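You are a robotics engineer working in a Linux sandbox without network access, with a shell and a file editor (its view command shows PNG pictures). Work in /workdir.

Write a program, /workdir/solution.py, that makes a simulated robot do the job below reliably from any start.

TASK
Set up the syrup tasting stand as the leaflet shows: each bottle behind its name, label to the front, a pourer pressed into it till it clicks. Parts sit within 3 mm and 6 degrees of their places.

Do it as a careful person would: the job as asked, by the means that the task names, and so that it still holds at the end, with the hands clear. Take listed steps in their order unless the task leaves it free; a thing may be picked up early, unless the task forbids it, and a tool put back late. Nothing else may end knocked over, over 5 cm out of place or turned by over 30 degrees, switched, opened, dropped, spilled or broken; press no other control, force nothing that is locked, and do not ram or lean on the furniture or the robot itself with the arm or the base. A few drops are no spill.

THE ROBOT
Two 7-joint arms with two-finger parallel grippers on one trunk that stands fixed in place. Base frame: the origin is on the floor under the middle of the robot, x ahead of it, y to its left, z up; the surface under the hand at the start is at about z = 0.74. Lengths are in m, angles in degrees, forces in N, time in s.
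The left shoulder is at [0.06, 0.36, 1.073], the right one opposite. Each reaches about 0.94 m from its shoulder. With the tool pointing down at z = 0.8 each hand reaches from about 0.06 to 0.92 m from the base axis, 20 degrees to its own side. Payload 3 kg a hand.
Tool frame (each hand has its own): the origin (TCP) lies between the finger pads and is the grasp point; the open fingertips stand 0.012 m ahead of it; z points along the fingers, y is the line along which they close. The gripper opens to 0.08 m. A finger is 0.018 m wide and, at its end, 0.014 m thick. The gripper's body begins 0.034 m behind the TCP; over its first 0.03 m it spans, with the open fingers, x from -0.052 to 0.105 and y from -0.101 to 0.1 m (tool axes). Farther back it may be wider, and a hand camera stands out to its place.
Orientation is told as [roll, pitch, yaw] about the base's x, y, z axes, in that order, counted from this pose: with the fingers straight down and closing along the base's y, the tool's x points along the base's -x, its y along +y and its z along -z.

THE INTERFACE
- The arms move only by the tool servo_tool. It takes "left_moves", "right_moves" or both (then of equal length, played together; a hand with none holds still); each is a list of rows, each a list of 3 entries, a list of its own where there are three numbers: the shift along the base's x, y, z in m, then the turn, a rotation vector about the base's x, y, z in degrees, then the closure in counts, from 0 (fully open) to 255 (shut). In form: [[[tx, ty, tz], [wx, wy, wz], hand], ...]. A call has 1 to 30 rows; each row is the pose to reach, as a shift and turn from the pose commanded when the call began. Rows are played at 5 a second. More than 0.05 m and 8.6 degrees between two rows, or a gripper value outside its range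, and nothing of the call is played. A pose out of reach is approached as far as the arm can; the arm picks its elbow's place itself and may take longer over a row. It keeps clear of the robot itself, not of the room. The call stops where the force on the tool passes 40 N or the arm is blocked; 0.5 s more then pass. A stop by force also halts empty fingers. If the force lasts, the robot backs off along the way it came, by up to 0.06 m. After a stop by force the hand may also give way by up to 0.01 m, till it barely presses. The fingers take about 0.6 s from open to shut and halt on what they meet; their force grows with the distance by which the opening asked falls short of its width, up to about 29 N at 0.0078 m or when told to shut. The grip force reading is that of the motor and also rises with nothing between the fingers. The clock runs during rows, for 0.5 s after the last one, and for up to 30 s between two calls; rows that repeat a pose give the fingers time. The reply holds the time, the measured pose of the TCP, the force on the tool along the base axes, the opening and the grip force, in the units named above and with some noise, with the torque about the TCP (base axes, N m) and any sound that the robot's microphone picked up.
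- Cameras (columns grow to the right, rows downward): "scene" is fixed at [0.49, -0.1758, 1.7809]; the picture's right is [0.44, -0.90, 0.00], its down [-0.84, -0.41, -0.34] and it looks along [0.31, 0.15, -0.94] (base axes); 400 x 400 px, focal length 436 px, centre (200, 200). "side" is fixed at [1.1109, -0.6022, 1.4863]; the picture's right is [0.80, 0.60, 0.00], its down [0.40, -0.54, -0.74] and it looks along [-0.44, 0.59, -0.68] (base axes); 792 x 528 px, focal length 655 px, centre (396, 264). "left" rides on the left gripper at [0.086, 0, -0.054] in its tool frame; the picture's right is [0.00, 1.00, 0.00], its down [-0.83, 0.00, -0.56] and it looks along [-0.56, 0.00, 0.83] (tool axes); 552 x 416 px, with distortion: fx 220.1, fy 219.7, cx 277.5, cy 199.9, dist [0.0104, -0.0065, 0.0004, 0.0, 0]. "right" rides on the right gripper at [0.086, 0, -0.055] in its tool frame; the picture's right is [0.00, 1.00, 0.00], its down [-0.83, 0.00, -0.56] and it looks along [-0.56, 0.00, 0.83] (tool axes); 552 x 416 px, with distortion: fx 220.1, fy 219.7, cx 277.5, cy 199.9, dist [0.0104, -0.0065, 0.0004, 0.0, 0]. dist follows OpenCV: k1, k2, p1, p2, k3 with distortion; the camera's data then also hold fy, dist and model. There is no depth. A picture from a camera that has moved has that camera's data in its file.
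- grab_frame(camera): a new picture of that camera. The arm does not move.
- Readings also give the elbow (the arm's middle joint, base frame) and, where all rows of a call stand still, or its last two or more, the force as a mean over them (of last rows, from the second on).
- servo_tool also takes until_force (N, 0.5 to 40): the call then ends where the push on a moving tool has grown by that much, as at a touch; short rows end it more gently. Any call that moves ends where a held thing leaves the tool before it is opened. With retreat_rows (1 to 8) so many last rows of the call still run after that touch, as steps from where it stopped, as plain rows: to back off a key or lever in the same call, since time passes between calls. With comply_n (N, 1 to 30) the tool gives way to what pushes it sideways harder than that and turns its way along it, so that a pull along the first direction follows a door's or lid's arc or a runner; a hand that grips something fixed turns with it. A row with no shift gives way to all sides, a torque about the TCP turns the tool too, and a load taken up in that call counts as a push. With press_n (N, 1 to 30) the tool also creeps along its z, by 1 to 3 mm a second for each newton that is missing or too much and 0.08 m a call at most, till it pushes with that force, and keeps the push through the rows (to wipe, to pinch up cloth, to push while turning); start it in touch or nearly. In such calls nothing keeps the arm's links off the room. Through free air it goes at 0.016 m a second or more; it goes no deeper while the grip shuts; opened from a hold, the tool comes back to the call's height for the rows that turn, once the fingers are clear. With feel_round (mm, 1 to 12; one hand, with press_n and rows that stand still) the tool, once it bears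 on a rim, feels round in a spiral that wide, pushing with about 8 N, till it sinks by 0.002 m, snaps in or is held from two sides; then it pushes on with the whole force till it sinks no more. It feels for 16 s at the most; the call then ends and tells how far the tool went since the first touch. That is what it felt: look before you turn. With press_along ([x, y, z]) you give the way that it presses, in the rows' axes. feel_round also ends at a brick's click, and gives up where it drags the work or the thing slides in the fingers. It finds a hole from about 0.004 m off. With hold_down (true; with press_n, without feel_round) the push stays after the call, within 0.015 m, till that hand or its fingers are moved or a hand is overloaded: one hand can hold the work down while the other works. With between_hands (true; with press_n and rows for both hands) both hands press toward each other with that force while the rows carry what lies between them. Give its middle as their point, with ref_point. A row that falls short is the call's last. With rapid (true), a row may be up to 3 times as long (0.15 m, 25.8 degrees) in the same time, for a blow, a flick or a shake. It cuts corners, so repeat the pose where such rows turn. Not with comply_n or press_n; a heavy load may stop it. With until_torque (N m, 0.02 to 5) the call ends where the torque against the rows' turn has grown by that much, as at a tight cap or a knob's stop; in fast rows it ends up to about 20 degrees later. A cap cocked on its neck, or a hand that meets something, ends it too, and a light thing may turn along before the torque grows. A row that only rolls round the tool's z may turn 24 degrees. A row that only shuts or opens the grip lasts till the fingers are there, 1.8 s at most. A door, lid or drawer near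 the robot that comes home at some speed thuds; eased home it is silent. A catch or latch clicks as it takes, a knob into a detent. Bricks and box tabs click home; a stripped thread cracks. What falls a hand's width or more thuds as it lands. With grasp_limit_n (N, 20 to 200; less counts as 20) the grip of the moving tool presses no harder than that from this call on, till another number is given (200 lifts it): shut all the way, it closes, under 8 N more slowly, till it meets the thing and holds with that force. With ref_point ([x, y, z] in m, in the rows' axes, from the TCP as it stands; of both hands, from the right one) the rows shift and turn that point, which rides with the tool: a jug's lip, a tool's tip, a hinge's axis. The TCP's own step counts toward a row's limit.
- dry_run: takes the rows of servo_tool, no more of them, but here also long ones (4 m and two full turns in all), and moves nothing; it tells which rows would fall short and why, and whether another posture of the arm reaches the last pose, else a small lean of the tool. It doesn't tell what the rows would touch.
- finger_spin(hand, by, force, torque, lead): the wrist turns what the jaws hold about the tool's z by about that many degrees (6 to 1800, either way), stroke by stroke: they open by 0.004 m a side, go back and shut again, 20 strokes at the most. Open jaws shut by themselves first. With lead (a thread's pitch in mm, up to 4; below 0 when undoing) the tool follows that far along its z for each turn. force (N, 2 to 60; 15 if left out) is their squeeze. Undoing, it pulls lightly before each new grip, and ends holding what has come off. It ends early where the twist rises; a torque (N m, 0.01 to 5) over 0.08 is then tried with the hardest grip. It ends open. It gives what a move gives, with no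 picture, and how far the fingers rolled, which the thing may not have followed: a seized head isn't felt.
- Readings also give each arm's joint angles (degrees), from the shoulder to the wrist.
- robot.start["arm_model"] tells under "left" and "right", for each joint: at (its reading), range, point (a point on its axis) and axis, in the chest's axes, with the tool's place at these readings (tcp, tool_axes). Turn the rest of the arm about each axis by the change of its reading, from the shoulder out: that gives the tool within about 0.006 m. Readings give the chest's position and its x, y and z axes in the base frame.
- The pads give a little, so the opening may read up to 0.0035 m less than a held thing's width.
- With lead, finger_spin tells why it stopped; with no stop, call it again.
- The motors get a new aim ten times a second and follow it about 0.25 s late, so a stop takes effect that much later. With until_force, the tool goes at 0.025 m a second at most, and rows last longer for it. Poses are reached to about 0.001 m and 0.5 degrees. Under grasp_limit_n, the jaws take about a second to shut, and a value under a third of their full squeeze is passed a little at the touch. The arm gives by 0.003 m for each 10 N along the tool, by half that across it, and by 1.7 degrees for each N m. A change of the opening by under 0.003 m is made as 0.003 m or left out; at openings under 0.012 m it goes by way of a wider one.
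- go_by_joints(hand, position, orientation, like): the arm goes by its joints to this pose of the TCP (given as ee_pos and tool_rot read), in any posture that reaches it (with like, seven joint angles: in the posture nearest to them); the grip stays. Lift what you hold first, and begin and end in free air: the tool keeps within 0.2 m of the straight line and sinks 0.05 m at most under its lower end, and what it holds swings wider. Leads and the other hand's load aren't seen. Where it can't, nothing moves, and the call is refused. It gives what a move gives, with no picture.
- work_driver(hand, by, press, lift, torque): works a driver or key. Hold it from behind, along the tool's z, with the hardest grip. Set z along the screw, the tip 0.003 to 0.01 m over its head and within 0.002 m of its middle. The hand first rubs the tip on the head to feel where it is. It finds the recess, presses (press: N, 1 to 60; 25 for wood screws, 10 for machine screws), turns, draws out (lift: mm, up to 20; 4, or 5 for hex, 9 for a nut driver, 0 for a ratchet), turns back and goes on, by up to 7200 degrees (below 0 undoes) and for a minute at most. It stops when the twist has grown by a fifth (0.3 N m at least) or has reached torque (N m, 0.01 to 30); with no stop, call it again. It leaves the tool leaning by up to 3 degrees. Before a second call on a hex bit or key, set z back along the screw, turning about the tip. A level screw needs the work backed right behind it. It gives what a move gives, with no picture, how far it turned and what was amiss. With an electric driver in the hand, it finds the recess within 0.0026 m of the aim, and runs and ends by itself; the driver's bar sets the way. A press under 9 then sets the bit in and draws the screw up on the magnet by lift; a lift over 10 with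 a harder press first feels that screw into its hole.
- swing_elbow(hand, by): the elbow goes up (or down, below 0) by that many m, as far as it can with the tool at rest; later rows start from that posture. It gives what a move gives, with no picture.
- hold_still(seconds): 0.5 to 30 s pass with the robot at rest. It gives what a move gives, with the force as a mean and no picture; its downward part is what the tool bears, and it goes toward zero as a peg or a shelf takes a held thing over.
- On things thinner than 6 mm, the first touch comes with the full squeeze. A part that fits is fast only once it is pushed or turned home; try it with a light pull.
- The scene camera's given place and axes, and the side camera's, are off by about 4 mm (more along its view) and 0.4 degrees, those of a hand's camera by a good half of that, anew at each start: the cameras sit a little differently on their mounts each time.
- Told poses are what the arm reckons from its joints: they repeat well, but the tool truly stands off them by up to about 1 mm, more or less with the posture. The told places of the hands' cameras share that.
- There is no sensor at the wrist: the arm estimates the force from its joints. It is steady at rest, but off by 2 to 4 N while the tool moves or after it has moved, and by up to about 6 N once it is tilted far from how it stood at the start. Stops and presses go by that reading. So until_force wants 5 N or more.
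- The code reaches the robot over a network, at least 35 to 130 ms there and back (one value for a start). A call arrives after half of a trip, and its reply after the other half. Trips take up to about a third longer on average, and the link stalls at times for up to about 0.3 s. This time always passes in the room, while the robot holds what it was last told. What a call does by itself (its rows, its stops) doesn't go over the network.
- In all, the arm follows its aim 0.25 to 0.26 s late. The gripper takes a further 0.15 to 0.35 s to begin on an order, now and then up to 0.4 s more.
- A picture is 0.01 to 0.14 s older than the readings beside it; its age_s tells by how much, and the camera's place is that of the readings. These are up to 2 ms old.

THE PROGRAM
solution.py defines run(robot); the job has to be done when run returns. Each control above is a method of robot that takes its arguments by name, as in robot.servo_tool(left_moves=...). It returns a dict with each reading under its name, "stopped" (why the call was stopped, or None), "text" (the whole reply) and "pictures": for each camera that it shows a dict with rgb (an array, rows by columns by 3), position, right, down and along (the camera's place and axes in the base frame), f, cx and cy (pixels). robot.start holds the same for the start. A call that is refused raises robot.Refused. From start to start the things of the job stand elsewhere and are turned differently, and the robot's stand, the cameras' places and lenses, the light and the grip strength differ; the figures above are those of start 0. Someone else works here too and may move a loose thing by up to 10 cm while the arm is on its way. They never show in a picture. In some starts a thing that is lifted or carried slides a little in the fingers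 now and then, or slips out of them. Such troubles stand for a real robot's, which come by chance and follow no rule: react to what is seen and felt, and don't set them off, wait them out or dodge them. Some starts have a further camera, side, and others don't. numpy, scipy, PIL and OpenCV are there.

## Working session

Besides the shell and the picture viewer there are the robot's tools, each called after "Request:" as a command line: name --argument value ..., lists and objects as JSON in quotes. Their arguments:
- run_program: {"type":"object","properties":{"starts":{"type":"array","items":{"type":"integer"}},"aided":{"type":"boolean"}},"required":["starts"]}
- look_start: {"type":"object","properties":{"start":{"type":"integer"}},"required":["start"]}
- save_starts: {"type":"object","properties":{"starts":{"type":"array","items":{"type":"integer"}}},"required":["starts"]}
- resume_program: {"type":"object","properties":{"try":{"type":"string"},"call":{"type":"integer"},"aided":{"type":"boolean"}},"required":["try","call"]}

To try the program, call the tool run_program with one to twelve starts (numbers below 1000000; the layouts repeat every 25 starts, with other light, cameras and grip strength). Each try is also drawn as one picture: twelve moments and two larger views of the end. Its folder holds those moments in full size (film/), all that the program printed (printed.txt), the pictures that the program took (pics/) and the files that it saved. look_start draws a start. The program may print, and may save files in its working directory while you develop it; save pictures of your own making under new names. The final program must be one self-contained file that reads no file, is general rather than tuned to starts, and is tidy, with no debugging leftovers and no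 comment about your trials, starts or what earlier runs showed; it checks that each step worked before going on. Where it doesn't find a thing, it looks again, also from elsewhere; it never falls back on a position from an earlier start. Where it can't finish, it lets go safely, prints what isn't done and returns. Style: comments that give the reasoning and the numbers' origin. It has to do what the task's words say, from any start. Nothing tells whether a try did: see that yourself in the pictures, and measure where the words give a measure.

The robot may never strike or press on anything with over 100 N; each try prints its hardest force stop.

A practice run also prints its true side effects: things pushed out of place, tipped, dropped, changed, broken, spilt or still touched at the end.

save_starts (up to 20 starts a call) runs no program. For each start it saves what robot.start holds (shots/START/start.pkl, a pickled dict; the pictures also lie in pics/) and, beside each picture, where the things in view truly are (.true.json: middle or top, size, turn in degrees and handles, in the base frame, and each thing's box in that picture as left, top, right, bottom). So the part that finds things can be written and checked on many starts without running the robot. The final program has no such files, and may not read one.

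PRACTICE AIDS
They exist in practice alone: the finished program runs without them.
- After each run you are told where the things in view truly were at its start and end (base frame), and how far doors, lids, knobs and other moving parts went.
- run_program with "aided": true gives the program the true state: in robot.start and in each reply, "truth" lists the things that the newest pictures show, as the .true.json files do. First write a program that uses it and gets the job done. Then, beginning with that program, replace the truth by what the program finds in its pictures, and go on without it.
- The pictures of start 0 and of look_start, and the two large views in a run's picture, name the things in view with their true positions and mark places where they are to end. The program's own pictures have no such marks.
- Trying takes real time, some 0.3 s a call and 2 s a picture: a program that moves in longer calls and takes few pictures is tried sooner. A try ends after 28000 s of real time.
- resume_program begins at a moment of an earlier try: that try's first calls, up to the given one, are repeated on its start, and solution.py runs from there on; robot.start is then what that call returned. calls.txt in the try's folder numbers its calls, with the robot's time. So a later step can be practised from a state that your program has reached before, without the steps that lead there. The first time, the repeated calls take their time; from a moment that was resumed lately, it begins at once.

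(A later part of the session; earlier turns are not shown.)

Request:
run_program --starts '[25,26,27,29,30,31,33,34,36,37,43,44]' --aided true

```text
start 25: the program ran to its end; ended at 765 s after 381 calls; force stops 0; side effects: none; picture: runs/014_start25/film.png
truly, at the start (base frame, m): tasting stand base middle [0.83, -0.134, 0.753], turned 10.0 degrees; lemon taster bottle middle [0.673, 0.089, 0.789], turned -100.0 degrees; rose taster bottle middle [0.787, 0.376, 0.789], turned -122.0 degrees; mint taster bottle middle [0.744, 0.287, 0.789], turned -113.0 degrees; grape taster bottle middle [0.616, 0.159, 0.789], turned -56.0 degrees; caramel taster bottle middle [0.746, 0.162, 0.789], turned -106.0 degrees; sign post middle [0.84, -0.294, 0.833], turned -101.0 degrees; sign post middle [0.827, -0.362, 0.833], turned -101.0 degrees; drip grid middle [0.581, -0.062, 0.748], turned 75.0 degrees; tasting sign middle [0.816, 0.165, 0.775], turned -84.0 degrees; syrup pourer middle [0.654, -0.28, 0.779], turned -127.0 degrees; syrup pourer middle [0.627, -0.316, 0.779], turned -127.0 degrees; syrup pourer middle [0.6, -0.352, 0.779], turned -127.0 degrees; syrup pourer middle [0.68, -0.328, 0.779], turned -127.0 degrees; syrup pourer middle [0.653, -0.364, 0.779], turned -127.0 degrees; pourer block middle [0.647, -0.331, 0.75], turned -127.0 degrees
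truly, at the end (base frame, m): tasting stand base middle [0.636, -0.043, 0.753], turned -81.0 degrees; lemon taster bottle middle [0.623, 0.068, 0.802], turned -80.0 degrees; rose taster bottle middle [0.632, 0.013, 0.802], turned -81.0 degrees; mint taster bottle middle [0.642, -0.042, 0.802], turned -80.0 degrees; grape taster bottle middle [0.651, -0.098, 0.802], turned -80.0 degrees; caramel taster bottle middle [0.66, -0.153, 0.802], turned -80.0 degrees; sign post middle [0.708, -0.173, 0.834], turned -80.0 degrees; sign post middle [0.662, 0.104, 0.835], turned -81.0 degrees; drip grid middle [0.594, -0.05, 0.768], turned 99.0 degrees; tasting sign middle [0.685, -0.036, 0.922], turned -80.0 degrees; syrup pourer middle [0.659, -0.153, 0.867], turned -81.0 degrees; syrup pourer middle [0.651, -0.098, 0.867], turned -81.0 degrees; syrup pourer middle [0.642, -0.042, 0.867], turned -80.0 degrees; syrup pourer middle [0.632, 0.013, 0.867], turned -81.0 degrees; syrup pourer middle [0.622, 0.068, 0.867], turned -80.0 degrees; pourer block middle [0.647, -0.331, 0.75], turned -127.0 degrees
The stand is set up.

start 26: the program ran to its end; ended at 769 s after 389 calls; force stops 0; side effects: none; picture: runs/014_start26/film.png
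truly, at the start (base frame, m): tasting stand base middle [0.745, 0.001, 0.753], turned -92.0 degrees; lemon taster bottle middle [0.615, 0.221, 0.789], turned -103.0 degrees; rose taster bottle middle [0.708, 0.422, 0.789], turned -107.0 degrees; mint taster bottle middle [0.68, 0.236, 0.789], turned -76.0 degrees; grape taster bottle middle [0.584, 0.308, 0.789], turned -65.0 degrees; caramel taster bottle middle [0.764, 0.286, 0.789], turned 140.0 degrees; sign post middle [0.881, -0.277, 0.833], turned -109.0 degrees; sign post middle [0.858, -0.343, 0.833], turned -109.0 degrees; drip grid middle [0.606, 0.013, 0.748], turned 78.0 degrees; tasting sign middle [0.848, 0.303, 0.775], turned -91.0 degrees; syrup pourer middle [0.652, -0.247, 0.779], turned -89.0 degrees; syrup pourer middle [0.653, -0.292, 0.779], turned -89.0 degrees; syrup pourer middle [0.653, -0.337, 0.779], turned -89.0 degrees; syrup pourer middle [0.702, -0.27, 0.779], turned -89.0 degrees; syrup pourer middle [0.703, -0.315, 0.779], turned -89.0 degrees; pourer block middle [0.678, -0.292, 0.75], turned -89.0 degrees
truly, at the end (base frame, m): tasting stand base middle [0.663, 0.001, 0.753], turned -68.0 degrees; lemon taster bottle middle [0.626, 0.107, 0.802], turned -68.0 degrees; rose taster bottle middle [0.647, 0.055, 0.802], turned -68.0 degrees; mint taster bottle middle [0.668, 0.003, 0.802], turned -68.0 degrees; grape taster bottle middle [0.689, -0.048, 0.802], turned -68.0 degrees; caramel taster bottle middle [0.71, -0.1, 0.802], turned -68.0 degrees; sign post middle [0.761, -0.11, 0.834], turned -68.0 degrees; sign post middle [0.657, 0.15, 0.834], turned -68.0 degrees; drip grid middle [0.623, -0.015, 0.768], turned 112.0 degrees; tasting sign middle [0.71, 0.019,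 0.922], turned -68.0 degrees; syrup pourer middle [0.709, -0.1, 0.867], turned -68.0 degrees; syrup pourer middle [0.689, -0.048, 0.867], turned -69.0 degrees; syrup pourer middle [0.668, 0.003, 0.867], turned -68.0 degrees; syrup pourer middle [0.647, 0.055, 0.867], turned -68.0 degrees; syrup pourer middle [0.626, 0.107, 0.867], turned -68.0 degrees; pourer block middle [0.678, -0.292, 0.75], turned -89.0 degrees
The stand is set up.

start 27: the program ran to its end; ended at 762 s after 393 calls; force stops 0; side effects: none; picture: runs/014_start27/film.png
truly, at the start (base frame, m): tasting stand base middle [0.801, -0.211, 0.753], turned 4.0 degrees; lemon taster bottle middle [0.626, 0.122, 0.789], turned -82.0 degrees; rose taster bottle middle [0.793, 0.337, 0.789], turned -106.0 degrees; mint taster bottle middle [0.708, 0.234, 0.789], turned 142.0 degrees; grape taster bottle middle [0.598, 0.197, 0.789], turned -102.0 degrees; caramel taster bottle middle [0.702, 0.061, 0.789], turned -77.0 degrees; sign post middle [0.842, -0.346, 0.833], turned -76.0 degrees; sign post middle [0.86, -0.413, 0.833], turned -76.0 degrees; drip grid middle [0.599, -0.128, 0.748], turned 89.0 degrees; tasting sign middle [0.823, 0.136, 0.775], turned -81.0 degrees; syrup pourer middle [0.627, -0.361, 0.779], turned -112.0 degrees; syrup pourer middle [0.61, -0.403, 0.779], turned -112.0 degrees; syrup pourer middle [0.593, -0.445, 0.779], turned -112.0 degrees; syrup pourer middle [0.665, -0.401, 0.779], turned -112.0 degrees; syrup pourer middle [0.648, -0.443, 0.779], turned -112.0 degrees; pourer block middle [0.634, -0.413, 0.75], turned -112.0 degrees
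truly, at the end (base frame, m): tasting stand base middle [0.635, -0.14, 0.753], turned -98.0 degrees; lemon taster bottle middle [0.657, -0.03, 0.802], turned -98.0 degrees; rose taster bottle middle [0.649, -0.085, 0.802], turned -98.0 degrees; mint taster bottle middle [0.641, -0.14, 0.802], turned -98.0 degrees; grape taster bottle middle [0.633, -0.196, 0.802], turned -98.0 degrees; caramel taster bottle middle [0.625, -0.251, 0.802], turned -98.0 degrees; sign post middle [0.704, -0.008, 0.834], turned -98.0 degrees; sign post middle [0.664, -0.285, 0.834], turned -98.0 degrees; drip grid middle [0.593, -0.133, 0.768], turned 82.0 degrees; tasting sign middle [0.685, -0.146, 0.922], turned -98.0 degrees; syrup pourer middle [0.657, -0.03, 0.867], turned -99.0 degrees; syrup pourer middle [0.649, -0.085, 0.867], turned -98.0 degrees; syrup pourer middle [0.64, -0.14, 0.867], turned -99.0 degrees; syrup pourer middle [0.632, -0.196, 0.867], turned -98.0 degrees; syrup pourer middle [0.624, -0.251, 0.867], turned -98.0 degrees; pourer block middle [0.634, -0.413, 0.75], turned -112.0 degrees
The stand is set up.

start 29: the program ran to its end; ended at 715 s after 360 calls; force stops 0; side effects: none; picture: runs/014_start29/film.png
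truly, at the start (base frame, m): tasting stand base middle [0.721, 0.019, 0.753], turned -80.0 degrees; lemon taster bottle middle [0.675, 0.303, 0.789], turned 24.0 degrees; rose taster bottle middle [0.772, 0.47, 0.789], turned -72.0 degrees; mint taster bottle middle [0.756, 0.363, 0.789], turned -98.0 degrees; grape taster bottle middle [0.587, 0.373, 0.789], turned -61.0 degrees; caramel taster bottle middle [0.763, 0.238, 0.789], turned -78.0 degrees; sign post middle [0.825, -0.207, 0.833], turned -83.0 degrees; sign post middle [0.834, -0.276, 0.833], turned -83.0 degrees; drip grid middle [0.574, 0.046, 0.748], turned 86.0 degrees; tasting sign middle [0.923, 0.317, 0.775], turned -70.0 degrees; syrup pourer middle [0.588, -0.244, 0.779], turned -58.0 degrees; syrup pourer middle [0.611, -0.283, 0.779], turned -58.0 degrees; syrup pourer middle [0.635, -0.321, 0.779], turned -58.0 degrees; syrup pourer middle [0.642, -0.238, 0.779], turned -58.0 degrees; syrup pourer middle [0.666, -0.276, 0.779], turned -58.0 degrees; pourer block middle [0.633, -0.269, 0.75], turned -58.0 degrees
truly, at the end (base frame, m): tasting stand base middle [0.625, 0.019, 0.753], turned -86.0 degrees; lemon taster bottle middle [0.622, 0.131, 0.802], turned -85.0 degrees; rose taster bottle middle [0.627, 0.075, 0.802], turned -85.0 degrees; mint taster bottle middle [0.631, 0.019, 0.802], turned -85.0 degrees; grape taster bottle middle [0.635, -0.036, 0.802], turned -86.0 degrees; caramel taster bottle middle [0.639, -0.092, 0.802], turned -86.0 degrees; sign post middle [0.685, -0.117, 0.834], turned -86.0 degrees; sign post middle [0.664, 0.163, 0.834], turned -86.0 degrees; drip grid middle [0.582, 0.016, 0.768], turned 94.0 degrees; tasting sign middle [0.675, 0.022,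 0.922], turned -86.0 degrees; syrup pourer middle [0.639, -0.092, 0.867], turned -85.0 degrees; syrup pourer middle [0.635, -0.037, 0.867], turned -86.0 degrees; syrup pourer middle [0.631, 0.019, 0.867], turned -85.0 degrees; syrup pourer middle [0.626, 0.075, 0.867], turned -85.0 degrees; syrup pourer middle [0.622, 0.131, 0.867], turned -85.0 degrees; pourer block middle [0.633, -0.269, 0.75], turned -58.0 degrees
The stand is set up.

start 30: the program ran to its end; ended at 761 s after 374 calls; force stops 0; side effects: none; picture: runs/014_start30/film.png
truly, at the start (base frame, m): tasting stand base middle [0.748, -0.009, 0.753], turned -95.0 degrees; lemon taster bottle middle [0.597, 0.155, 0.789], turned -74.0 degrees; rose taster bottle middle [0.762, 0.4, 0.789], turned 89.0 degrees; mint taster bottle middle [0.64, 0.25, 0.789], turned -109.0 degrees; grape taster bottle middle [0.617, 0.35, 0.789], turned -61.0 degrees; caramel taster bottle middle [0.79, 0.269, 0.789], turned -92.0 degrees; sign post middle [0.819, -0.249, 0.833], turned -72.0 degrees; sign post middle [0.841, -0.316, 0.833], turned -72.0 degrees; drip grid middle [0.591, -0.064, 0.748], turned 109.0 degrees; tasting sign middle [0.911, 0.169, 0.775], turned -90.0 degrees; syrup pourer middle [0.628, -0.272, 0.779], turned -108.0 degrees; syrup pourer middle [0.614, -0.314, 0.779], turned -108.0 degrees; syrup pourer middle [0.6, -0.357, 0.779], turned -108.0 degrees; syrup pourer middle [0.668, -0.309, 0.779], turned -108.0 degrees; syrup pourer middle [0.655, -0.352, 0.779], turned -108.0 degrees; pourer block middle [0.638, -0.322, 0.75], turned -108.0 degrees
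truly, at the end (base frame, m): tasting stand base middle [0.628, -0.057, 0.753], turned -95.0 degrees; lemon taster bottle middle [0.645, 0.054, 0.802], turned -95.0 degrees; rose taster bottle middle [0.639, -0.002, 0.802], turned -95.0 degrees; mint taster bottle middle [0.633, -0.058, 0.802], turned -95.0 degrees; grape taster bottle middle [0.628, -0.114, 0.802], turned -95.0 degrees; caramel taster bottle middle [0.623, -0.17, 0.802], turned -95.0 degrees; sign post middle [0.691, 0.078, 0.834], turned -95.0 degrees; sign post middle [0.665, -0.201, 0.834], turned -95.0 degrees; drip grid middle [0.585, -0.053, 0.768], turned 85.0 degrees; tasting sign middle [0.678, -0.062, 0.922], turned -95.0 degrees; syrup pourer middle [0.623, -0.17, 0.867], turned -97.0 degrees; syrup pourer middle [0.644, 0.054, 0.867], turned -95.0 degrees; syrup pourer middle [0.639, -0.002, 0.867], turned -95.0 degrees; syrup pourer middle [0.633, -0.058, 0.867], turned -95.0 degrees; syrup pourer middle [0.628, -0.114, 0.867], turned -96.0 degrees; pourer block middle [0.638, -0.322, 0.75], turned -108.0 degrees
The stand is set up.

start 31: the program ran to its end; ended at 316 s after 158 calls; force stops 0; side effects: none; picture: runs/014_start31/film.png
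truly, at the start (base frame, m): tasting stand base middle [0.811, 0.025, 0.753], turned 13.0 degrees; lemon taster bottle middle [0.653, 0.327, 0.789], turned 84.0 degrees; rose taster bottle middle [0.729, 0.501, 0.789], turned -106.0 degrees; mint taster bottle middle [0.79, 0.407, 0.789], turned -89.0 degrees; grape taster bottle middle [0.585, 0.426, 0.789], turned -89.0 degrees; caramel taster bottle middle [0.742, 0.266, 0.789], turned -131.0 degrees; sign post middle [0.781, -0.13, 0.833], turned -87.0 degrees; sign post middle [0.785, -0.2, 0.833], turned -87.0 degrees; drip grid middle [0.583, 0.091, 0.748], turned -86.0 degrees; tasting sign middle [0.831, 0.309, 0.775], turned -90.0 degrees; syrup pourer middle [0.584, -0.165, 0.779], turned -71.0 degrees; syrup pourer middle [0.599, -0.208, 0.779], turned -71.0 degrees; syrup pourer middle [0.614, -0.25, 0.779], turned -71.0 degrees; syrup pourer middle [0.639, -0.17, 0.779], turned -71.0 degrees; syrup pourer middle [0.654, -0.213, 0.779], turned -71.0 degrees; pourer block middle [0.623, -0.199, 0.75], turned -71.0 degrees
truly, at the end (base frame, m): tasting stand base middle [0.663, 0.1, 0.753], turned -51.0 degrees; lemon taster bottle middle [0.653, 0.327, 0.789], turned 84.0 degrees; rose taster bottle middle [0.729, 0.501, 0.789], turned -106.0 degrees; mint taster bottle middle [0.79, 0.407, 0.789], turned -89.0 degrees; grape taster bottle middle [0.585, 0.426, 0.789], turned -89.0 degrees; caramel taster bottle middle [0.744, 0.273, 0.789], turned -99.0 degrees; sign post middle [0.781, -0.13, 0.833], turned -87.0 degrees; sign post middle [0.785, -0.2, 0.833], turned -87.0 degrees; drip grid middle [0.649, 0.049, 0.771], turned -51.0 degrees; tasting sign middle [0.831, 0.309, 0.775], turned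 -90.0 degrees; syrup pourer middle [0.584, -0.165, 0.779], turned -71.0 degrees; syrup pourer middle [0.599, -0.208, 0.779], turned -71.0 degrees; syrup pourer middle [0.614, -0.25, 0.779], turned -71.0 degrees; syrup pourer middle [0.639, -0.17, 0.779], turned -71.0 degrees; syrup pourer middle [0.654, -0.213, 0.779], turned -71.0 degrees; sign rest middle [0.831, 0.309, 0.75], turned -90.0 degrees
Setback: the fingers did not get hold of the base.
Setback: the caramel bottle slipped out of the fingers.
Not done: the lemon bottle in its pocket, the rose bottle in its pocket, the mint bottle in its pocket, the grape bottle in its pocket, the caramel bottle in its pocket, a pourer in the lemon bottle, a pourer in the rose bottle, a pourer in the mint bottle, a pourer in the grape bottle, a pourer in the caramel bottle, the left post in its socket, the right post in its socket, the sign in the posts.

start 33: the program ran to its end; ended at 341 s after 177 calls; force stops 0; side effects: none; picture: runs/014_start33/film.png
truly, at the start (base frame, m): tasting stand base middle [0.908, -0.183, 0.753], turned 24.0 degrees; lemon taster bottle middle [0.742, 0.02, 0.789], turned -159.0 degrees; rose taster bottle middle [0.653, 0.314, 0.789], turned -119.0 degrees; mint taster bottle middle [0.736, 0.247, 0.789], turned -139.0 degrees; grape taster bottle middle [0.662, 0.226, 0.789], turned -57.0 degrees; caramel taster bottle middle [0.737, 0.096, 0.789], turned 75.0 degrees; sign post middle [0.779, -0.364, 0.833], turned -110.0 degrees; sign post middle [0.755, -0.429, 0.833], turned -110.0 degrees; drip grid middle [0.633, -0.069, 0.748], turned 72.0 degrees; tasting sign middle [0.83, 0.182, 0.775], turned -103.0 degrees; syrup pourer middle [0.62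, -0.327, 0.779], turned -93.0 degrees; syrup pourer middle [0.618, -0.372, 0.779], turned -93.0 degrees; syrup pourer middle [0.616, -0.417, 0.779], turned -93.0 degrees; syrup pourer middle [0.669, -0.353, 0.779], turned -93.0 degrees; syrup pourer middle [0.667, -0.398, 0.779], turned -93.0 degrees; pourer block middle [0.643, -0.373, 0.75], turned -93.0 degrees
truly, at the end (base frame, m): tasting stand base middle [0.618, -0.064, 0.753], turned -89.0 degrees; lemon taster bottle middle [0.742, 0.02, 0.789], turned -159.0 degrees; rose taster bottle middle [0.653, 0.314, 0.789], turned -119.0 degrees; mint taster bottle middle [0.829, 0.25, 0.768], turned -77.0 degrees; grape taster bottle middle [0.626, -0.12, 0.802], turned -89.0 degrees; caramel taster bottle middle [0.627, -0.176, 0.802], turned -89.0 degrees; sign post middle [0.779, -0.364, 0.833], turned -110.0 degrees; sign post middle [0.755, -0.429, 0.833], turned -110.0 degrees; drip grid middle [0.575, -0.065, 0.768], turned 91.0 degrees; tasting sign middle [0.857, 0.175, 0.775], turned -114.0 degrees; syrup pourer middle [0.62, -0.327, 0.779], turned -93.0 degrees; syrup pourer middle [0.618, -0.372, 0.779], turned -93.0 degrees; syrup pourer middle [0.616, -0.417, 0.779], turned -93.0 degrees; syrup pourer middle [0.669, -0.353, 0.779], turned -93.0 degrees; syrup pourer middle [0.667, -0.398, 0.779], turned -93.0 degrees; stand leaflet middle [1.014, 0.262, 0.873], turned -97.0 degrees
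Setback: the mint bottle slipped out of the fingers.
Not done: the lemon bottle in its pocket, the rose bottle in its pocket, the mint bottle in its pocket, a pourer in the lemon bottle, a pourer in the rose bottle, a pourer in the mint bottle, a pourer in the grape bottle, a pourer in the caramel bottle, the left post in its socket, the right post in its socket, the sign in the posts.

start 34: the program ran to its end; ended at 852 s after 402 calls; force stops 0; side effects: none; picture: runs/014_start34/film.png
truly, at the start (base frame, m): tasting stand base middle [0.717, 0.023, 0.753], turned -86.0 degrees; lemon taster bottle middle [0.589, 0.2, 0.789], turned -72.0 degrees; rose taster bottle middle [0.657, 0.366, 0.789], turned 165.0 degrees; mint taster bottle middle [0.758, 0.333, 0.789], turned -25.0 degrees; grape taster bottle middle [0.583, 0.304, 0.789], turned 105.0 degrees; caramel taster bottle middle [0.676, 0.245, 0.789], turned -122.0 degrees; sign post middle [0.793, -0.236, 0.833], turned -106.0 degrees; sign post middle [0.773, -0.303, 0.833], turned -106.0 degrees; drip grid middle [0.574, 0.04, 0.748], turned -102.0 degrees; tasting sign middle [0.844, 0.194, 0.775], turned -92.0 degrees; syrup pourer middle [0.623, -0.255, 0.779], turned -87.0 degrees; syrup pourer middle [0.626, -0.3, 0.779], turned -87.0 degrees; syrup pourer middle [0.628, -0.345, 0.779], turned -87.0 degrees; syrup pourer middle [0.674, -0.275, 0.779], turned -87.0 degrees; syrup pourer middle [0.677, -0.32, 0.779], turned -87.0 degrees; pourer block middle [0.651, -0.298, 0.75], turned -87.0 degrees
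truly, at the end (base frame, m): tasting stand base middle [0.642, -0.001, 0.753], turned -79.0 degrees; lemon taster bottle middle [0.626, 0.109, 0.802], turned -79.0 degrees; rose taster bottle middle [0.637, 0.055, 0.802], turned -79.0 degrees; mint taster bottle middle [0.648, 0.0, 0.802], turned -78.0 degrees; grape taster bottle middle [0.659, -0.055, 0.802], turned -78.0 degrees; caramel taster bottle middle [0.67, -0.109, 0.802], turned -79.0 degrees; sign post middle [0.719, -0.128, 0.834], turned -78.0 degrees; sign post middle [0.664, 0.146, 0.834], turned -79.0 degrees; drip grid middle [0.6, -0.009, 0.768], turned -79.0 degrees; tasting sign middle [0.692, 0.008, 0.922], turned -79.0 degrees; syrup pourer middle [0.669, -0.109, 0.867], turned -79.0 degrees; syrup pourer middle [0.659, -0.055, 0.867], turned -78.0 degrees; syrup pourer middle [0.648, 0.0, 0.867], turned -78.0 degrees; syrup pourer middle [0.636, 0.055, 0.867], turned -79.0 degrees; syrup pourer middle [0.625, 0.109, 0.867], turned -79.0 degrees; pourer block middle [0.651, -0.298, 0.75], turned -87.0 degrees
The stand is set up.

start 36: the program ran to its end; ended at 802 s after 396 calls; force stops 0; side effects: none; picture: runs/014_start36/film.png
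truly, at the start (base frame, m): tasting stand base middle [0.807, -0.116, 0.753], turned 170.0 degrees; lemon taster bottle middle [0.762, 0.103, 0.789], turned -68.0 degrees; rose taster bottle middle [0.723, 0.387, 0.789], turned -74.0 degrees; mint taster bottle middle [0.73, 0.322, 0.789], turned 90.0 degrees; grape taster bottle middle [0.604, 0.149, 0.789], turned 167.0 degrees; caramel taster bottle middle [0.634, 0.231, 0.789], turned 174.0 degrees; sign post middle [0.752, -0.272, 0.833], turned -76.0 degrees; sign post middle [0.769, -0.339, 0.833], turned -76.0 degrees; drip grid middle [0.584, -0.014, 0.748], turned -87.0 degrees; tasting sign middle [0.859, 0.182, 0.775], turned -82.0 degrees; syrup pourer middle [0.622, -0.267, 0.779], turned -88.0 degrees; syrup pourer middle [0.624, -0.312, 0.779], turned -88.0 degrees; syrup pourer middle [0.626, -0.357, 0.779], turned -88.0 degrees; syrup pourer middle [0.673, -0.288, 0.779], turned -88.0 degrees; syrup pourer middle [0.675, -0.333, 0.779], turned -88.0 degrees; pourer block middle [0.649, -0.311, 0.75], turned -88.0 degrees
truly, at the end (base frame, m): tasting stand base middle [0.663, -0.005, 0.753], turned -111.0 degrees; lemon taster bottle middle [0.71, 0.097, 0.802], turned -111.0 degrees; rose taster bottle middle [0.689, 0.045, 0.802], turned -111.0 degrees; mint taster bottle middle [0.669, -0.007, 0.802], turned 159.0 degrees; grape taster bottle middle [0.647, -0.06, 0.802], turned -111.0 degrees; caramel taster bottle middle [0.627, -0.111, 0.802], turned -112.0 degrees; sign post middle [0.658, -0.154, 0.834], turned -111.0 degrees; sign post middle [0.761, 0.106, 0.834], turned -112.0 degrees; drip grid middle [0.623, 0.01, 0.768], turned -111.0 degrees; tasting sign middle [0.708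, -0.026, 0.922], turned -112.0 degrees; syrup pourer middle [0.71, 0.097, 0.867], turned -112.0 degrees; syrup pourer middle [0.689, 0.045, 0.867], turned -112.0 degrees; syrup pourer middle [0.668, -0.007, 0.867], turned -113.0 degrees; syrup pourer middle [0.647, -0.06, 0.867], turned -112.0 degrees; syrup pourer middle [0.627, -0.111, 0.867], turned -112.0 degrees; pourer block middle [0.649, -0.311, 0.75], turned -88.0 degrees
The stand is set up.

start 37: the program ran to its end; ended at 91 s after 43 calls; force stops 0; side effects: none; picture: runs/014_start37/film.png
truly, at the start (base frame, m): tasting stand base middle [0.702, -0.035, 0.753], turned -87.0 degrees; lemon taster bottle middle [0.676, 0.17, 0.789], turned -77.0 degrees; rose taster bottle middle [0.688, 0.415, 0.789], turned -78.0 degrees; mint taster bottle middle [0.765, 0.302, 0.789], turned -60.0 degrees; grape taster bottle middle [0.58, 0.199, 0.789], turned -10.0 degrees; caramel taster bottle middle [0.783, 0.189, 0.789], turned -127.0 degrees; sign post middle [0.77, -0.277, 0.833], turned -72.0 degrees; sign post middle [0.792, -0.343, 0.833], turned -72.0 degrees; drip grid middle [0.87, -0.085, 0.748], turned 65.0 degrees; tasting sign middle [0.869, 0.281, 0.775], turned -98.0 degrees; syrup pourer middle [0.612, -0.253, 0.779], turned -104.0 degrees; syrup pourer middle [0.601, -0.297, 0.779], turned -104.0 degrees; syrup pourer middle [0.59, -0.34, 0.779], turned -104.0 degrees; syrup pourer middle [0.655, -0.288, 0.779], turned -104.0 degrees; syrup pourer middle [0.644, -0.331, 0.779], turned -104.0 degrees; pourer block middle [0.626, -0.303, 0.75], turned -104.0 degrees
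truly, at the end (base frame, m): tasting stand base middle [0.702, -0.035, 0.753], turned -87.0 degrees; lemon taster bottle middle [0.676, 0.17, 0.789], turned -77.0 degrees; rose taster bottle middle [0.688, 0.415, 0.789], turned -78.0 degrees; mint taster bottle middle [0.765, 0.302, 0.789], turned -60.0 degrees; grape taster bottle middle [0.58, 0.199, 0.789], turned -10.0 degrees; caramel taster bottle middle [0.783, 0.189, 0.789], turned -127.0 degrees; sign post middle [0.77, -0.277, 0.833], turned -72.0 degrees; sign post middle [0.792, -0.343, 0.833], turned -72.0 degrees; drip grid middle [0.858, -0.1, 0.748], turned 60.0 degrees; tasting sign middle [0.869, 0.281, 0.775], turned -98.0 degrees; syrup pourer middle [0.612, -0.253, 0.779], turned -104.0 degrees; syrup pourer middle [0.601, -0.297, 0.779], turned -104.0 degrees; syrup pourer middle [0.59, -0.34, 0.779], turned -104.0 degrees; syrup pourer middle [0.655, -0.288, 0.779], turned -104.0 degrees; syrup pourer middle [0.644, -0.331, 0.779], turned -104.0 degrees; sign rest middle [0.869, 0.281, 0.75], turned -98.0 degrees
Setback: the drip grid slipped out of the fingers.
Not done: the drip grid in its trough, the lemon bottle in its pocket, the rose bottle in its pocket, the mint bottle in its pocket, the grape bottle in its pocket, the caramel bottle in its pocket, a pourer in the lemon bottle, a pourer in the rose bottle, a pourer in the mint bottle, a pourer in the grape bottle, a pourer in the caramel bottle, the left post in its socket, the right post in its socket, the sign in the posts.

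start 43: the program ran to its end; ended at 404 s after 192 calls; force stops 0; side effects: none; picture: runs/014_start43/film.png
truly, at the start (base frame, m): tasting stand base middle [0.787, -0.028, 0.753], turned -80.0 degrees; lemon taster bottle middle [0.625, 0.167, 0.789], turned -90.0 degrees; rose taster bottle middle [0.774, 0.4, 0.789], turned 35.0 degrees; mint taster bottle middle [0.756, 0.264, 0.789], turned -110.0 degrees; grape taster bottle middle [0.688, 0.201, 0.789], turned -90.0 degrees; caramel taster bottle middle [0.816, 0.184, 0.789], turned -115.0 degrees; sign post middle [0.862, -0.304, 0.833], turned -69.0 degrees; sign post middle [0.887, -0.369, 0.833], turned -69.0 degrees; drip grid middle [0.638, -0.074, 0.748], turned -83.0 degrees; tasting sign middle [0.906, 0.225, 0.775], turned -88.0 degrees; syrup pourer middle [0.67, -0.266, 0.779], turned -110.0 degrees; syrup pourer middle [0.655, -0.309, 0.779], turned -110.0 degrees; syrup pourer middle [0.639, -0.351, 0.779], turned -110.0 degrees; syrup pourer middle [0.709, -0.305, 0.779], turned -110.0 degrees; syrup pourer middle [0.694, -0.347, 0.779], turned -110.0 degrees; pourer block middle [0.679, -0.317, 0.75], turned -110.0 degrees
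truly, at the end (base frame, m): tasting stand base middle [0.702, -0.029, 0.753], turned -74.0 degrees; lemon taster bottle middle [0.625, 0.167, 0.789], turned -90.0 degrees; rose taster bottle middle [0.772, 0.22, 0.76], turned 37.0 degrees; mint taster bottle middle [0.709, -0.027, 0.802], turned -74.0 degrees; grape taster bottle middle [0.723, -0.081, 0.802], turned -74.0 degrees; caramel taster bottle middle [0.869, 0.105, 0.789], turned 172.0 degrees; sign post middle [0.862, -0.304, 0.833], turned -69.0 degrees; sign post middle [0.887, -0.369, 0.833], turned -69.0 degrees; drip grid middle [0.661, -0.041, 0.768], turned -74.0 degrees; tasting sign middle [0.906, 0.225, 0.775], turned -88.0 degrees; syrup pourer middle [0.67, -0.266, 0.779], turned -110.0 degrees; syrup pourer middle [0.655, -0.309, 0.779], turned -110.0 degrees; syrup pourer middle [0.639, -0.351, 0.779], turned -110.0 degrees; syrup pourer middle [0.709, -0.305, 0.779], turned -110.0 degrees; syrup pourer middle [0.694, -0.347, 0.779], turned -110.0 degrees; sign rest middle [0.906, 0.225, 0.75], turned -88.0 degrees
Setback: something has been moved.
Setback: something has been moved.
Setback: something has been moved.
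Setback: something has been moved.
Setback: the rose bottle slipped out of the fingers.
Not done: the lemon bottle in its pocket, the rose bottle in its pocket, the caramel bottle in its pocket, a pourer in the lemon bottle, a pourer in the rose bottle, a pourer in the mint bottle, a pourer in the grape bottle, a pourer in the caramel bottle, the left post in its socket, the right post in its socket, the sign in the posts.

start 44: the program ran to its end; ended at 269 s after 140 calls; force stops 0; side effects: none; picture: runs/014_start44/film.png
truly, at the start (base frame, m): tasting stand base middle [0.71, 0.012, 0.753], turned -88.0 degrees; lemon taster bottle middle [0.645, 0.261, 0.789], turned -90.0 degrees; rose taster bottle middle [0.777, 0.447, 0.789], turned -164.0 degrees; mint taster bottle middle [0.707, 0.376, 0.789], turned -23.0 degrees; grape taster bottle middle [0.62, 0.336, 0.789], turned 57.0 degrees; caramel taster bottle middle [0.738, 0.27, 0.789], turned -86.0 degrees; sign post middle [0.839, -0.186, 0.833], turned -70.0 degrees; sign post middle [0.864, -0.251, 0.833], turned -70.0 degrees; drip grid middle [0.599, 0.067, 0.748], turned -86.0 degrees; tasting sign middle [0.845, 0.374, 0.775], turned -85.0 degrees; syrup pourer middle [0.592, -0.223, 0.779], turned -100.0 degrees; syrup pourer middle [0.584, -0.268, 0.779], turned -100.0 degrees; syrup pourer middle [0.576, -0.312, 0.779], turned -100.0 degrees; syrup pourer middle [0.637, -0.255, 0.779], turned -100.0 degrees; syrup pourer middle [0.629, -0.299, 0.779], turned -100.0 degrees; pourer block middle [0.609, -0.272, 0.75], turned -100.0 degrees
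truly, at the end (base frame, m): tasting stand base middle [0.626, 0.011, 0.753], turned -88.0 degrees; lemon taster bottle middle [0.645, 0.261, 0.789], turned -90.0 degrees; rose taster bottle middle [0.777, 0.447, 0.789], turned -164.0 degrees; mint taster bottle middle [0.627, 0.108, 0.786], turned -106.0 degrees; grape taster bottle middle [0.634, -0.045, 0.802], turned -88.0 degrees; caramel taster bottle middle [0.636, -0.101, 0.802], turned -88.0 degrees; sign post middle [0.839, -0.186, 0.833], turned -70.0 degrees; sign post middle [0.864, -0.251, 0.833], turned -70.0 degrees; drip grid middle [0.582, 0.01, 0.768], turned -88.0 degrees; tasting sign middle [0.845, 0.374, 0.775], turned -85.0 degrees; syrup pourer middle [0.592, -0.223, 0.779], turned -100.0 degrees; syrup pourer middle [0.584, -0.268, 0.779], turned -100.0 degrees; syrup pourer middle [0.576, -0.312, 0.779], turned -100.0 degrees; syrup pourer middle [0.637, -0.255, 0.779], turned -100.0 degrees; syrup pourer middle [0.629, -0.299, 0.779], turned -100.0 degrees; pourer block middle [0.609, -0.272, 0.75], turned -100.0 degrees
Setback: the mint bottle slipped out of the fingers.
Not done: the lemon bottle in its pocket, the rose bottle in its pocket, the mint bottle in its pocket, a pourer in the lemon bottle, a pourer in the rose bottle, a pourer in the mint bottle, a pourer in the grape bottle, a pourer in the caramel bottle, the left post in its socket, the right post in its socket, the sign in the posts.
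```

```bash
cd /workdir && for s in 31 33 37 43 44; do echo "=== $s"; grep -n -E "^\[.*(!|fill|slide_base|take|heard|left the tool)" runs/014_start$s/log.txt | cut -c1-230 | tail -14; done
```

```text
=== 31
312:[  95  182.5]      slide_base
315:[  95  182.5]        take left base G(-28.0,6.0,28.0 y90.0 l0.0)w15
364:[ 106  206.3]          ! the fingers did not get hold of the base
365:[ 106  206.3]        ! the fingers did not get hold of the base
366:[ 106  206.3]      ! the fingers did not get hold of the base
367:[ 106  206.3]    ! the fingers did not get hold of the base
370:[ 106  206.3]    fill right drip grid G(0.0,0.0,20.0 y180.0 l0.0)w29.4 turn 0 cost 0.0
371:[ 106  206.3]      take right drip grid G(0.0,0.0,20.0 y180.0 l0.0)w29.4
495:[ 138  274.5]    slide_base
499:[ 138  274.5]    fill left caramel bottle G(0.0,0.0,69.0 y0.0 l10.0)w38.5 turn 0 cost 0.4
500:[ 138  274.5]      take left caramel bottle G(0.0,0.0,69.0 y0.0 l10.0)w38.5
525:[ 147  297.6]      > servo l 10r  [741.9 266.9 869.6] [   0.3   -9.8 -134.4] F [-0.3  1.3 -1.4] w19.3 q [  -3   42   11   88    0   57 -129] stopped in row 9 (left hand): the held thing left the tool; the commanded pose is now
526:[ 148  299.1]      ! the caramel bottle slipped out of the fingers
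527:[ 148  299.1]    ! the caramel bottle slipped out of the fingers
=== 33
145:[  34   76.6]      take right drip grid G(0.0,0.0,20.0 y180.0 l0.0)w29.4
210:[  53  113.4]    fill right drip grid G(-60.0,0.0,22.4 y0.0 l20.0)w29.4 turn 0 cost 2.8
211:[  53  113.4]      take right drip grid G(-60.0,0.0,22.4 y0.0 l20.0)w29.4
335:[  81  159.2]    slide_base
337:[  81  159.2]      take right base G(-84.0,6.0,29.4 y90.0 l10.0)w15
461:[ 126  238.4]    fill left caramel bottle G(0.0,0.0,69.0 y90.0 l0.0)w38.5 turn 0 cost 0.9
462:[ 126  238.4]      take left caramel bottle G(0.0,0.0,69.0 y90.0 l0.0)w38.5
525:[ 145  281.3]    fill left grape bottle G(0.0,0.0,69.0 y0.0 l0.0)w38.5 turn 0 cost 0.4
526:[ 145  281.3]      take left grape bottle G(0.0,0.0,69.0 y0.0 l0.0)w38.5
581:[ 160  311.7]    fill left mint bottle G(0.0,0.0,69.0 y0.0 l10.0)w38.5 turn 0 cost 0.4
582:[ 160  311.7]      take left mint bottle G(0.0,0.0,69.0 y0.0 l10.0)w38.5
605:[ 167  325.6]      > servo l 10r  [738.1 246.9 872.4] [  -0.2   -9.7 -139.4] F [ 0.4  0.4 -0.6] w28.3 q [  -3   42   14   87   -3   59 -130] stopped in row 10 (left hand): the held thing left the tool; the commanded pose is no
606:[ 168  327.2]      ! the mint bottle slipped out of the fingers
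607:[ 168  327.2]    ! the mint bottle slipped out of the fingers
=== 37
98:[  22   40.7]    fill right drip grid G(60.0,0.0,22.4 y180.0 l20.0)w29.4 turn 0 cost 4.5
99:[  22   40.7]      take right drip grid G(60.0,0.0,22.4 y180.0 l20.0)w29.4
140:[  32   71.8]        > servo r 7r  [ 844.8 -138.5  928.3] [  0.2 -20.2  64.5] F [ 1.  -0.7 -1.1] w0.0 q [  1  55  19  62   1  52 -54] stopped in row 5 (right hand): the held thing left the tool; the commanded pose is now the m
141:[  33   73.4]        ! the drip grid slipped out of the fingers
142:[  33   73.4]      ! the drip grid slipped out of the fingers
143:[  33   73.4]    ! the drip grid slipped out of the fingers
=== 43
462:[  99  217.7]      ! something has been moved
463:[  99  217.7]    ! something has been moved
491:[ 107  233.5]    slide_base
493:[ 107  233.5]      take right base G(28.0,6.0,29.4 y-90.0 l10.0)w15
603:[ 139  298.6]    fill left grape bottle G(0.0,0.0,69.0 y0.0 l10.0)w38.5 turn 0 cost 0.4
604:[ 139  298.6]      take left grape bottle G(0.0,0.0,69.0 y0.0 l10.0)w38.5
662:[ 155  332.9]    fill left mint bottle G(0.0,0.0,69.0 y0.0 l0.0)w38.5 turn 0 cost 0.0
663:[ 155  332.9]      take left mint bottle G(0.0,0.0,69.0 y0.0 l0.0)w38.5
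719:[ 170  362.1]    fill left rose bottle G(0.0,0.0,69.0 y0.0 l0.0)w38.5 turn 0 cost 0.0
720:[ 170  362.1]      take left rose bottle G(0.0,0.0,69.0 y0.0 l0.0)w38.5
742:[ 179  380.0]        > servo l 11r  [ 736.8  262.8 1029.3] [ 0.4  0.4 20.1] F [2.1 0.6 0.1] w0.0 q [10 26 -2 88  1 66 28] stopped in row 5 (left hand): the held thing left the tool; the commanded pose is now the measured one h
743:[ 180  381.6]        ! the rose bottle slipped out of the fingers
744:[ 180  381.6]      ! the rose bottle slipped out of the fingers
745:[ 180  381.6]    ! the rose bottle slipped out of the fingers
=== 44
146:[  35   78.2]    fill left drip grid G(0.0,0.0,20.0 y0.0 l0.0)w29.4 turn 0 cost 0.0
147:[  35   78.2]      take left drip grid G(0.0,0.0,20.0 y0.0 l0.0)w29.4
259:[  59  116.7]    slide_base
262:[  59  116.7]      take left base G(-28.0,6.0,28.0 y90.0 l0.0)w15
366:[  86  158.8]    fill left caramel bottle G(0.0,0.0,69.0 y90.0 l10.0)w38.5 turn 0 cost 0.4
367:[  86  158.8]      take left caramel bottle G(0.0,0.0,69.0 y90.0 l10.0)w38.5
424:[ 101  189.5]    fill left grape bottle G(0.0,0.0,69.0 y0.0 l0.0)w38.5 turn 0 cost 0.0
425:[ 101  189.5]      take left grape bottle G(0.0,0.0,69.0 y0.0 l0.0)w38.5
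482:[ 117  223.1]    fill left mint bottle G(0.0,0.0,69.0 y0.0 l10.0)w38.5 turn 0 cost 0.4
483:[ 117  223.1]      take left mint bottle G(0.0,0.0,69.0 y0.0 l10.0)w38.5
509:[ 127  242.6]        > servo l 6r  [640.1  23.2 890.6] [ -0.1  -9.5 -88.8] F [ 0.2 -0.9 -2.1] w0.0 q [ 20  32  10 103   5  41 -64] stopped in row 4 (left hand): the held thing left the tool; the commanded pose is now the measu
510:[ 128  244.2]        ! the mint bottle slipped out of the fingers
511:[ 128  244.2]      ! the mint bottle slipped out of the fingers
512:[ 128  244.2]    ! the mint bottle slipped out of the fingers
```

View /workdir/runs/014_start36/film.png

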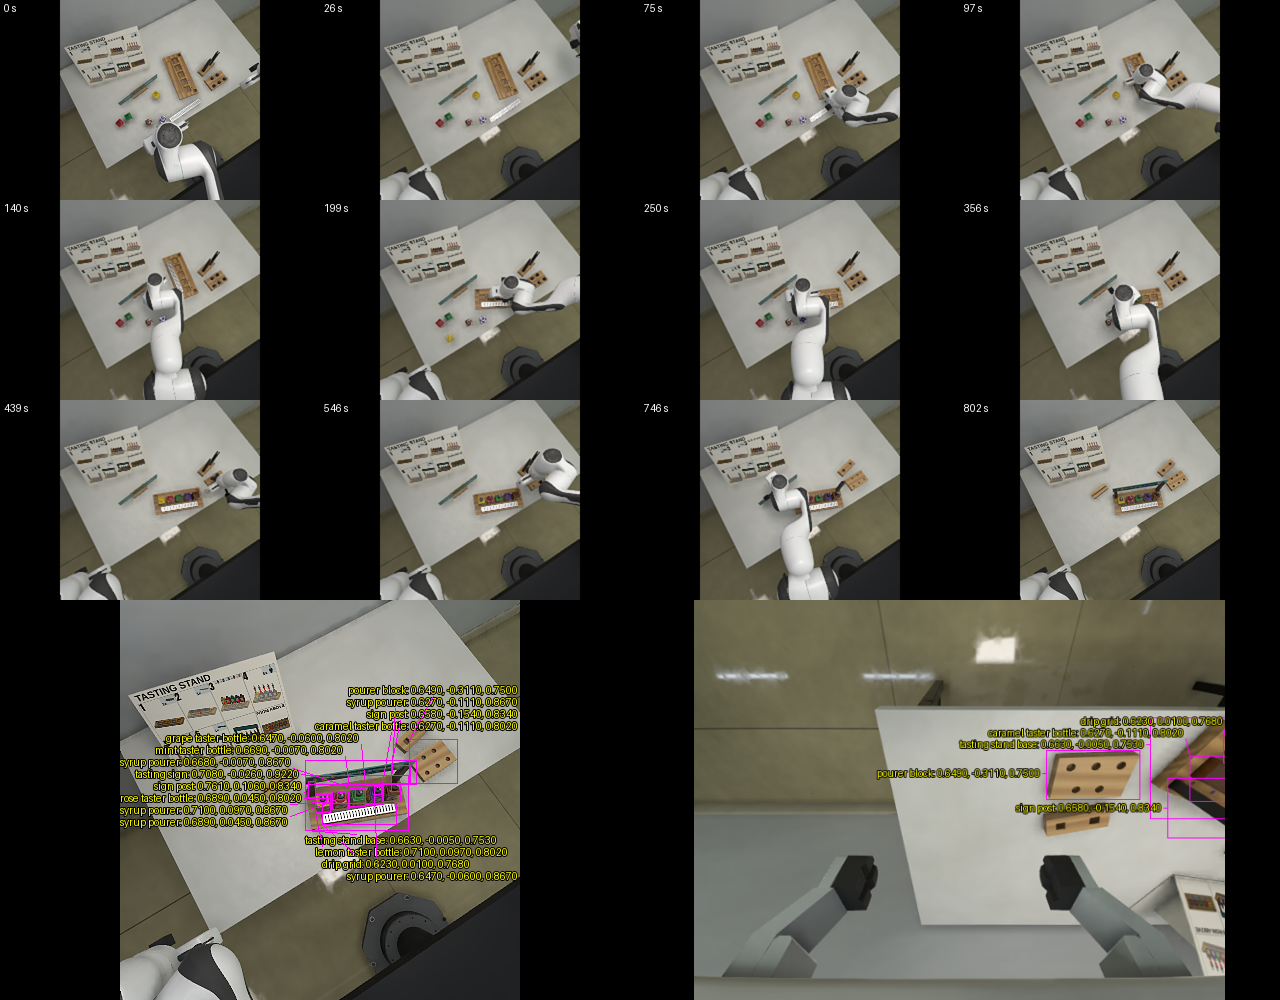

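```bash
cd /workdir && cat dev/rv.py dev/lg.py; for s in 31 33 37 43 44; do ls runs/014_start$s | grep pkl | tail -4 | tr '\n' ' '; echo; done; ls runs/014_start33 runs/014_start33/film | head -80
```

```text
"""restore a logged view: job, view = restore('011_start5', 28)"""
import sys;sys.path.insert(0,'/workdir/dev')
from pt import *
import geo,types
def newjob(s=5): return Job(types.SimpleNamespace(start=geo.start(s)))
def setstate(job,st):
    P=job.scene.parts;H=P+[h.jaws for h in job.hands];seats=[s for x in job.planner.steps for s in x]
    for p,(n,l,h,lost,seat) in zip(P,st['parts']): p.nominal=l if h is not None and (seat is not None or h>=len(P)) or p.nominal is None else p.nominal;p.local,p.holder,p.lost,p.seat=l,None if h is None else H[h],lost,None if seat is None else seats[seat]
    for h,(l,j,o,ld,c,i) in zip(job.hands,st['hands']): h.aim=h.local=l;h.jaws.local=j;h.opening=o;h.load=None if ld is None else P[ld];h.camera.correction=c;h.camera.information=i
    job.scene.unread={P[k] for k in st['unread']};job.scene.front_edge=st['edge']
def restore(run,n,job=None):
    o=pickle.load(open(f'/workdir/runs/{run}/v{n:03d}.pkl','rb'));job=job or newjob();setstate(job,o['state'])
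    name,pic=list(o['pictures'].items())[0];hand=[h for h in job.hands if h.name==name][0]
    v=View(pic,hand.camera);v.hide((finger_boxes(hand.opening)+BODY_EDGE).grown(1.5).at(hand.pose));v.truth=o['truth'];v.pic=pic;v.hand=hand
    return job,v
if __name__=='__main__':
    out,cols,scale=sys.argv[1],int(sys.argv[2]),float(sys.argv[3]);ims=[]
    for a in sys.argv[4:]:
        if not a.isdigit(): run=a;continue
        job,v=restore(run,int(a));ims.append(draw(v,job.scene.parts,2))
    sheet(ims,out,cols,scale/2)
"""lg.py LOG from to [mode]  mode: s = drop plain travel rows and far parts"""
import sys,re
f,a,b=sys.argv[1],int(sys.argv[2]),int(sys.argv[3]);pat=sys.argv[4] if len(sys.argv)>4 else None
n=0
for l in open(f if f.endswith('txt') else f'/workdir/runs/{f}/log.txt'):
    m=re.match(r'\[ *(\d+) ',l)
    if m:n=int(m[1])
    if a<=n<=b and (not pat or re.search(pat,l)):
        l=re.sub(r'^\[ *(\d+) +[\d.]+\] *',r'\1 ',l.rstrip());l=re.sub(r' +',' ',l);l=l.replace('[ ','[').replace(' ]',']').replace('-0. ','0 ').replace('0. ','0 ').replace("{'until_force': ",'{').replace('> servo','>')
        if not (pat and 'q' in pat.split('|')): l=re.sub(r' q \[[^\]]*\]','',l)
        print(l[:260])
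v029.pkl v030.pkl v031.pkl v032.pkl 
v030.pkl v031.pkl v032.pkl v033.pkl 
v012.pkl v013.pkl v014.pkl v015.pkl 
v041.pkl v042.pkl v043.pkl v044.pkl 
v027.pkl v028.pkl v029.pkl v030.pkl 
runs/014_start33:
calls.txt
end.pkl
film
film.png
log.txt
pics
printed.txt
solution.py
v001.pkl
v002.pkl
v003.pkl
v004.pkl
v005.pkl
v006.pkl
v007.pkl
v008.pkl
v009.pkl
v010.pkl
v011.pkl
v012.pkl
v013.pkl
v014.pkl
v015.pkl
v016.pkl
v017.pkl
v018.pkl
v019.pkl
v020.pkl
v021.pkl
v022.pkl
v023.pkl
v024.pkl
v025.pkl
v026.pkl
v027.pkl
v028.pkl
v029.pkl
v030.pkl
v031.pkl
v032.pkl
v033.pkl

runs/014_start33/film:
00_0s.png
01_19s.png
02_41s.png
03_75s.png
04_93s.png
05_110s.png
06_146s.png
07_176s.png
08_209s.png
09_248s.png
10_291s.png
11_341s.png
```

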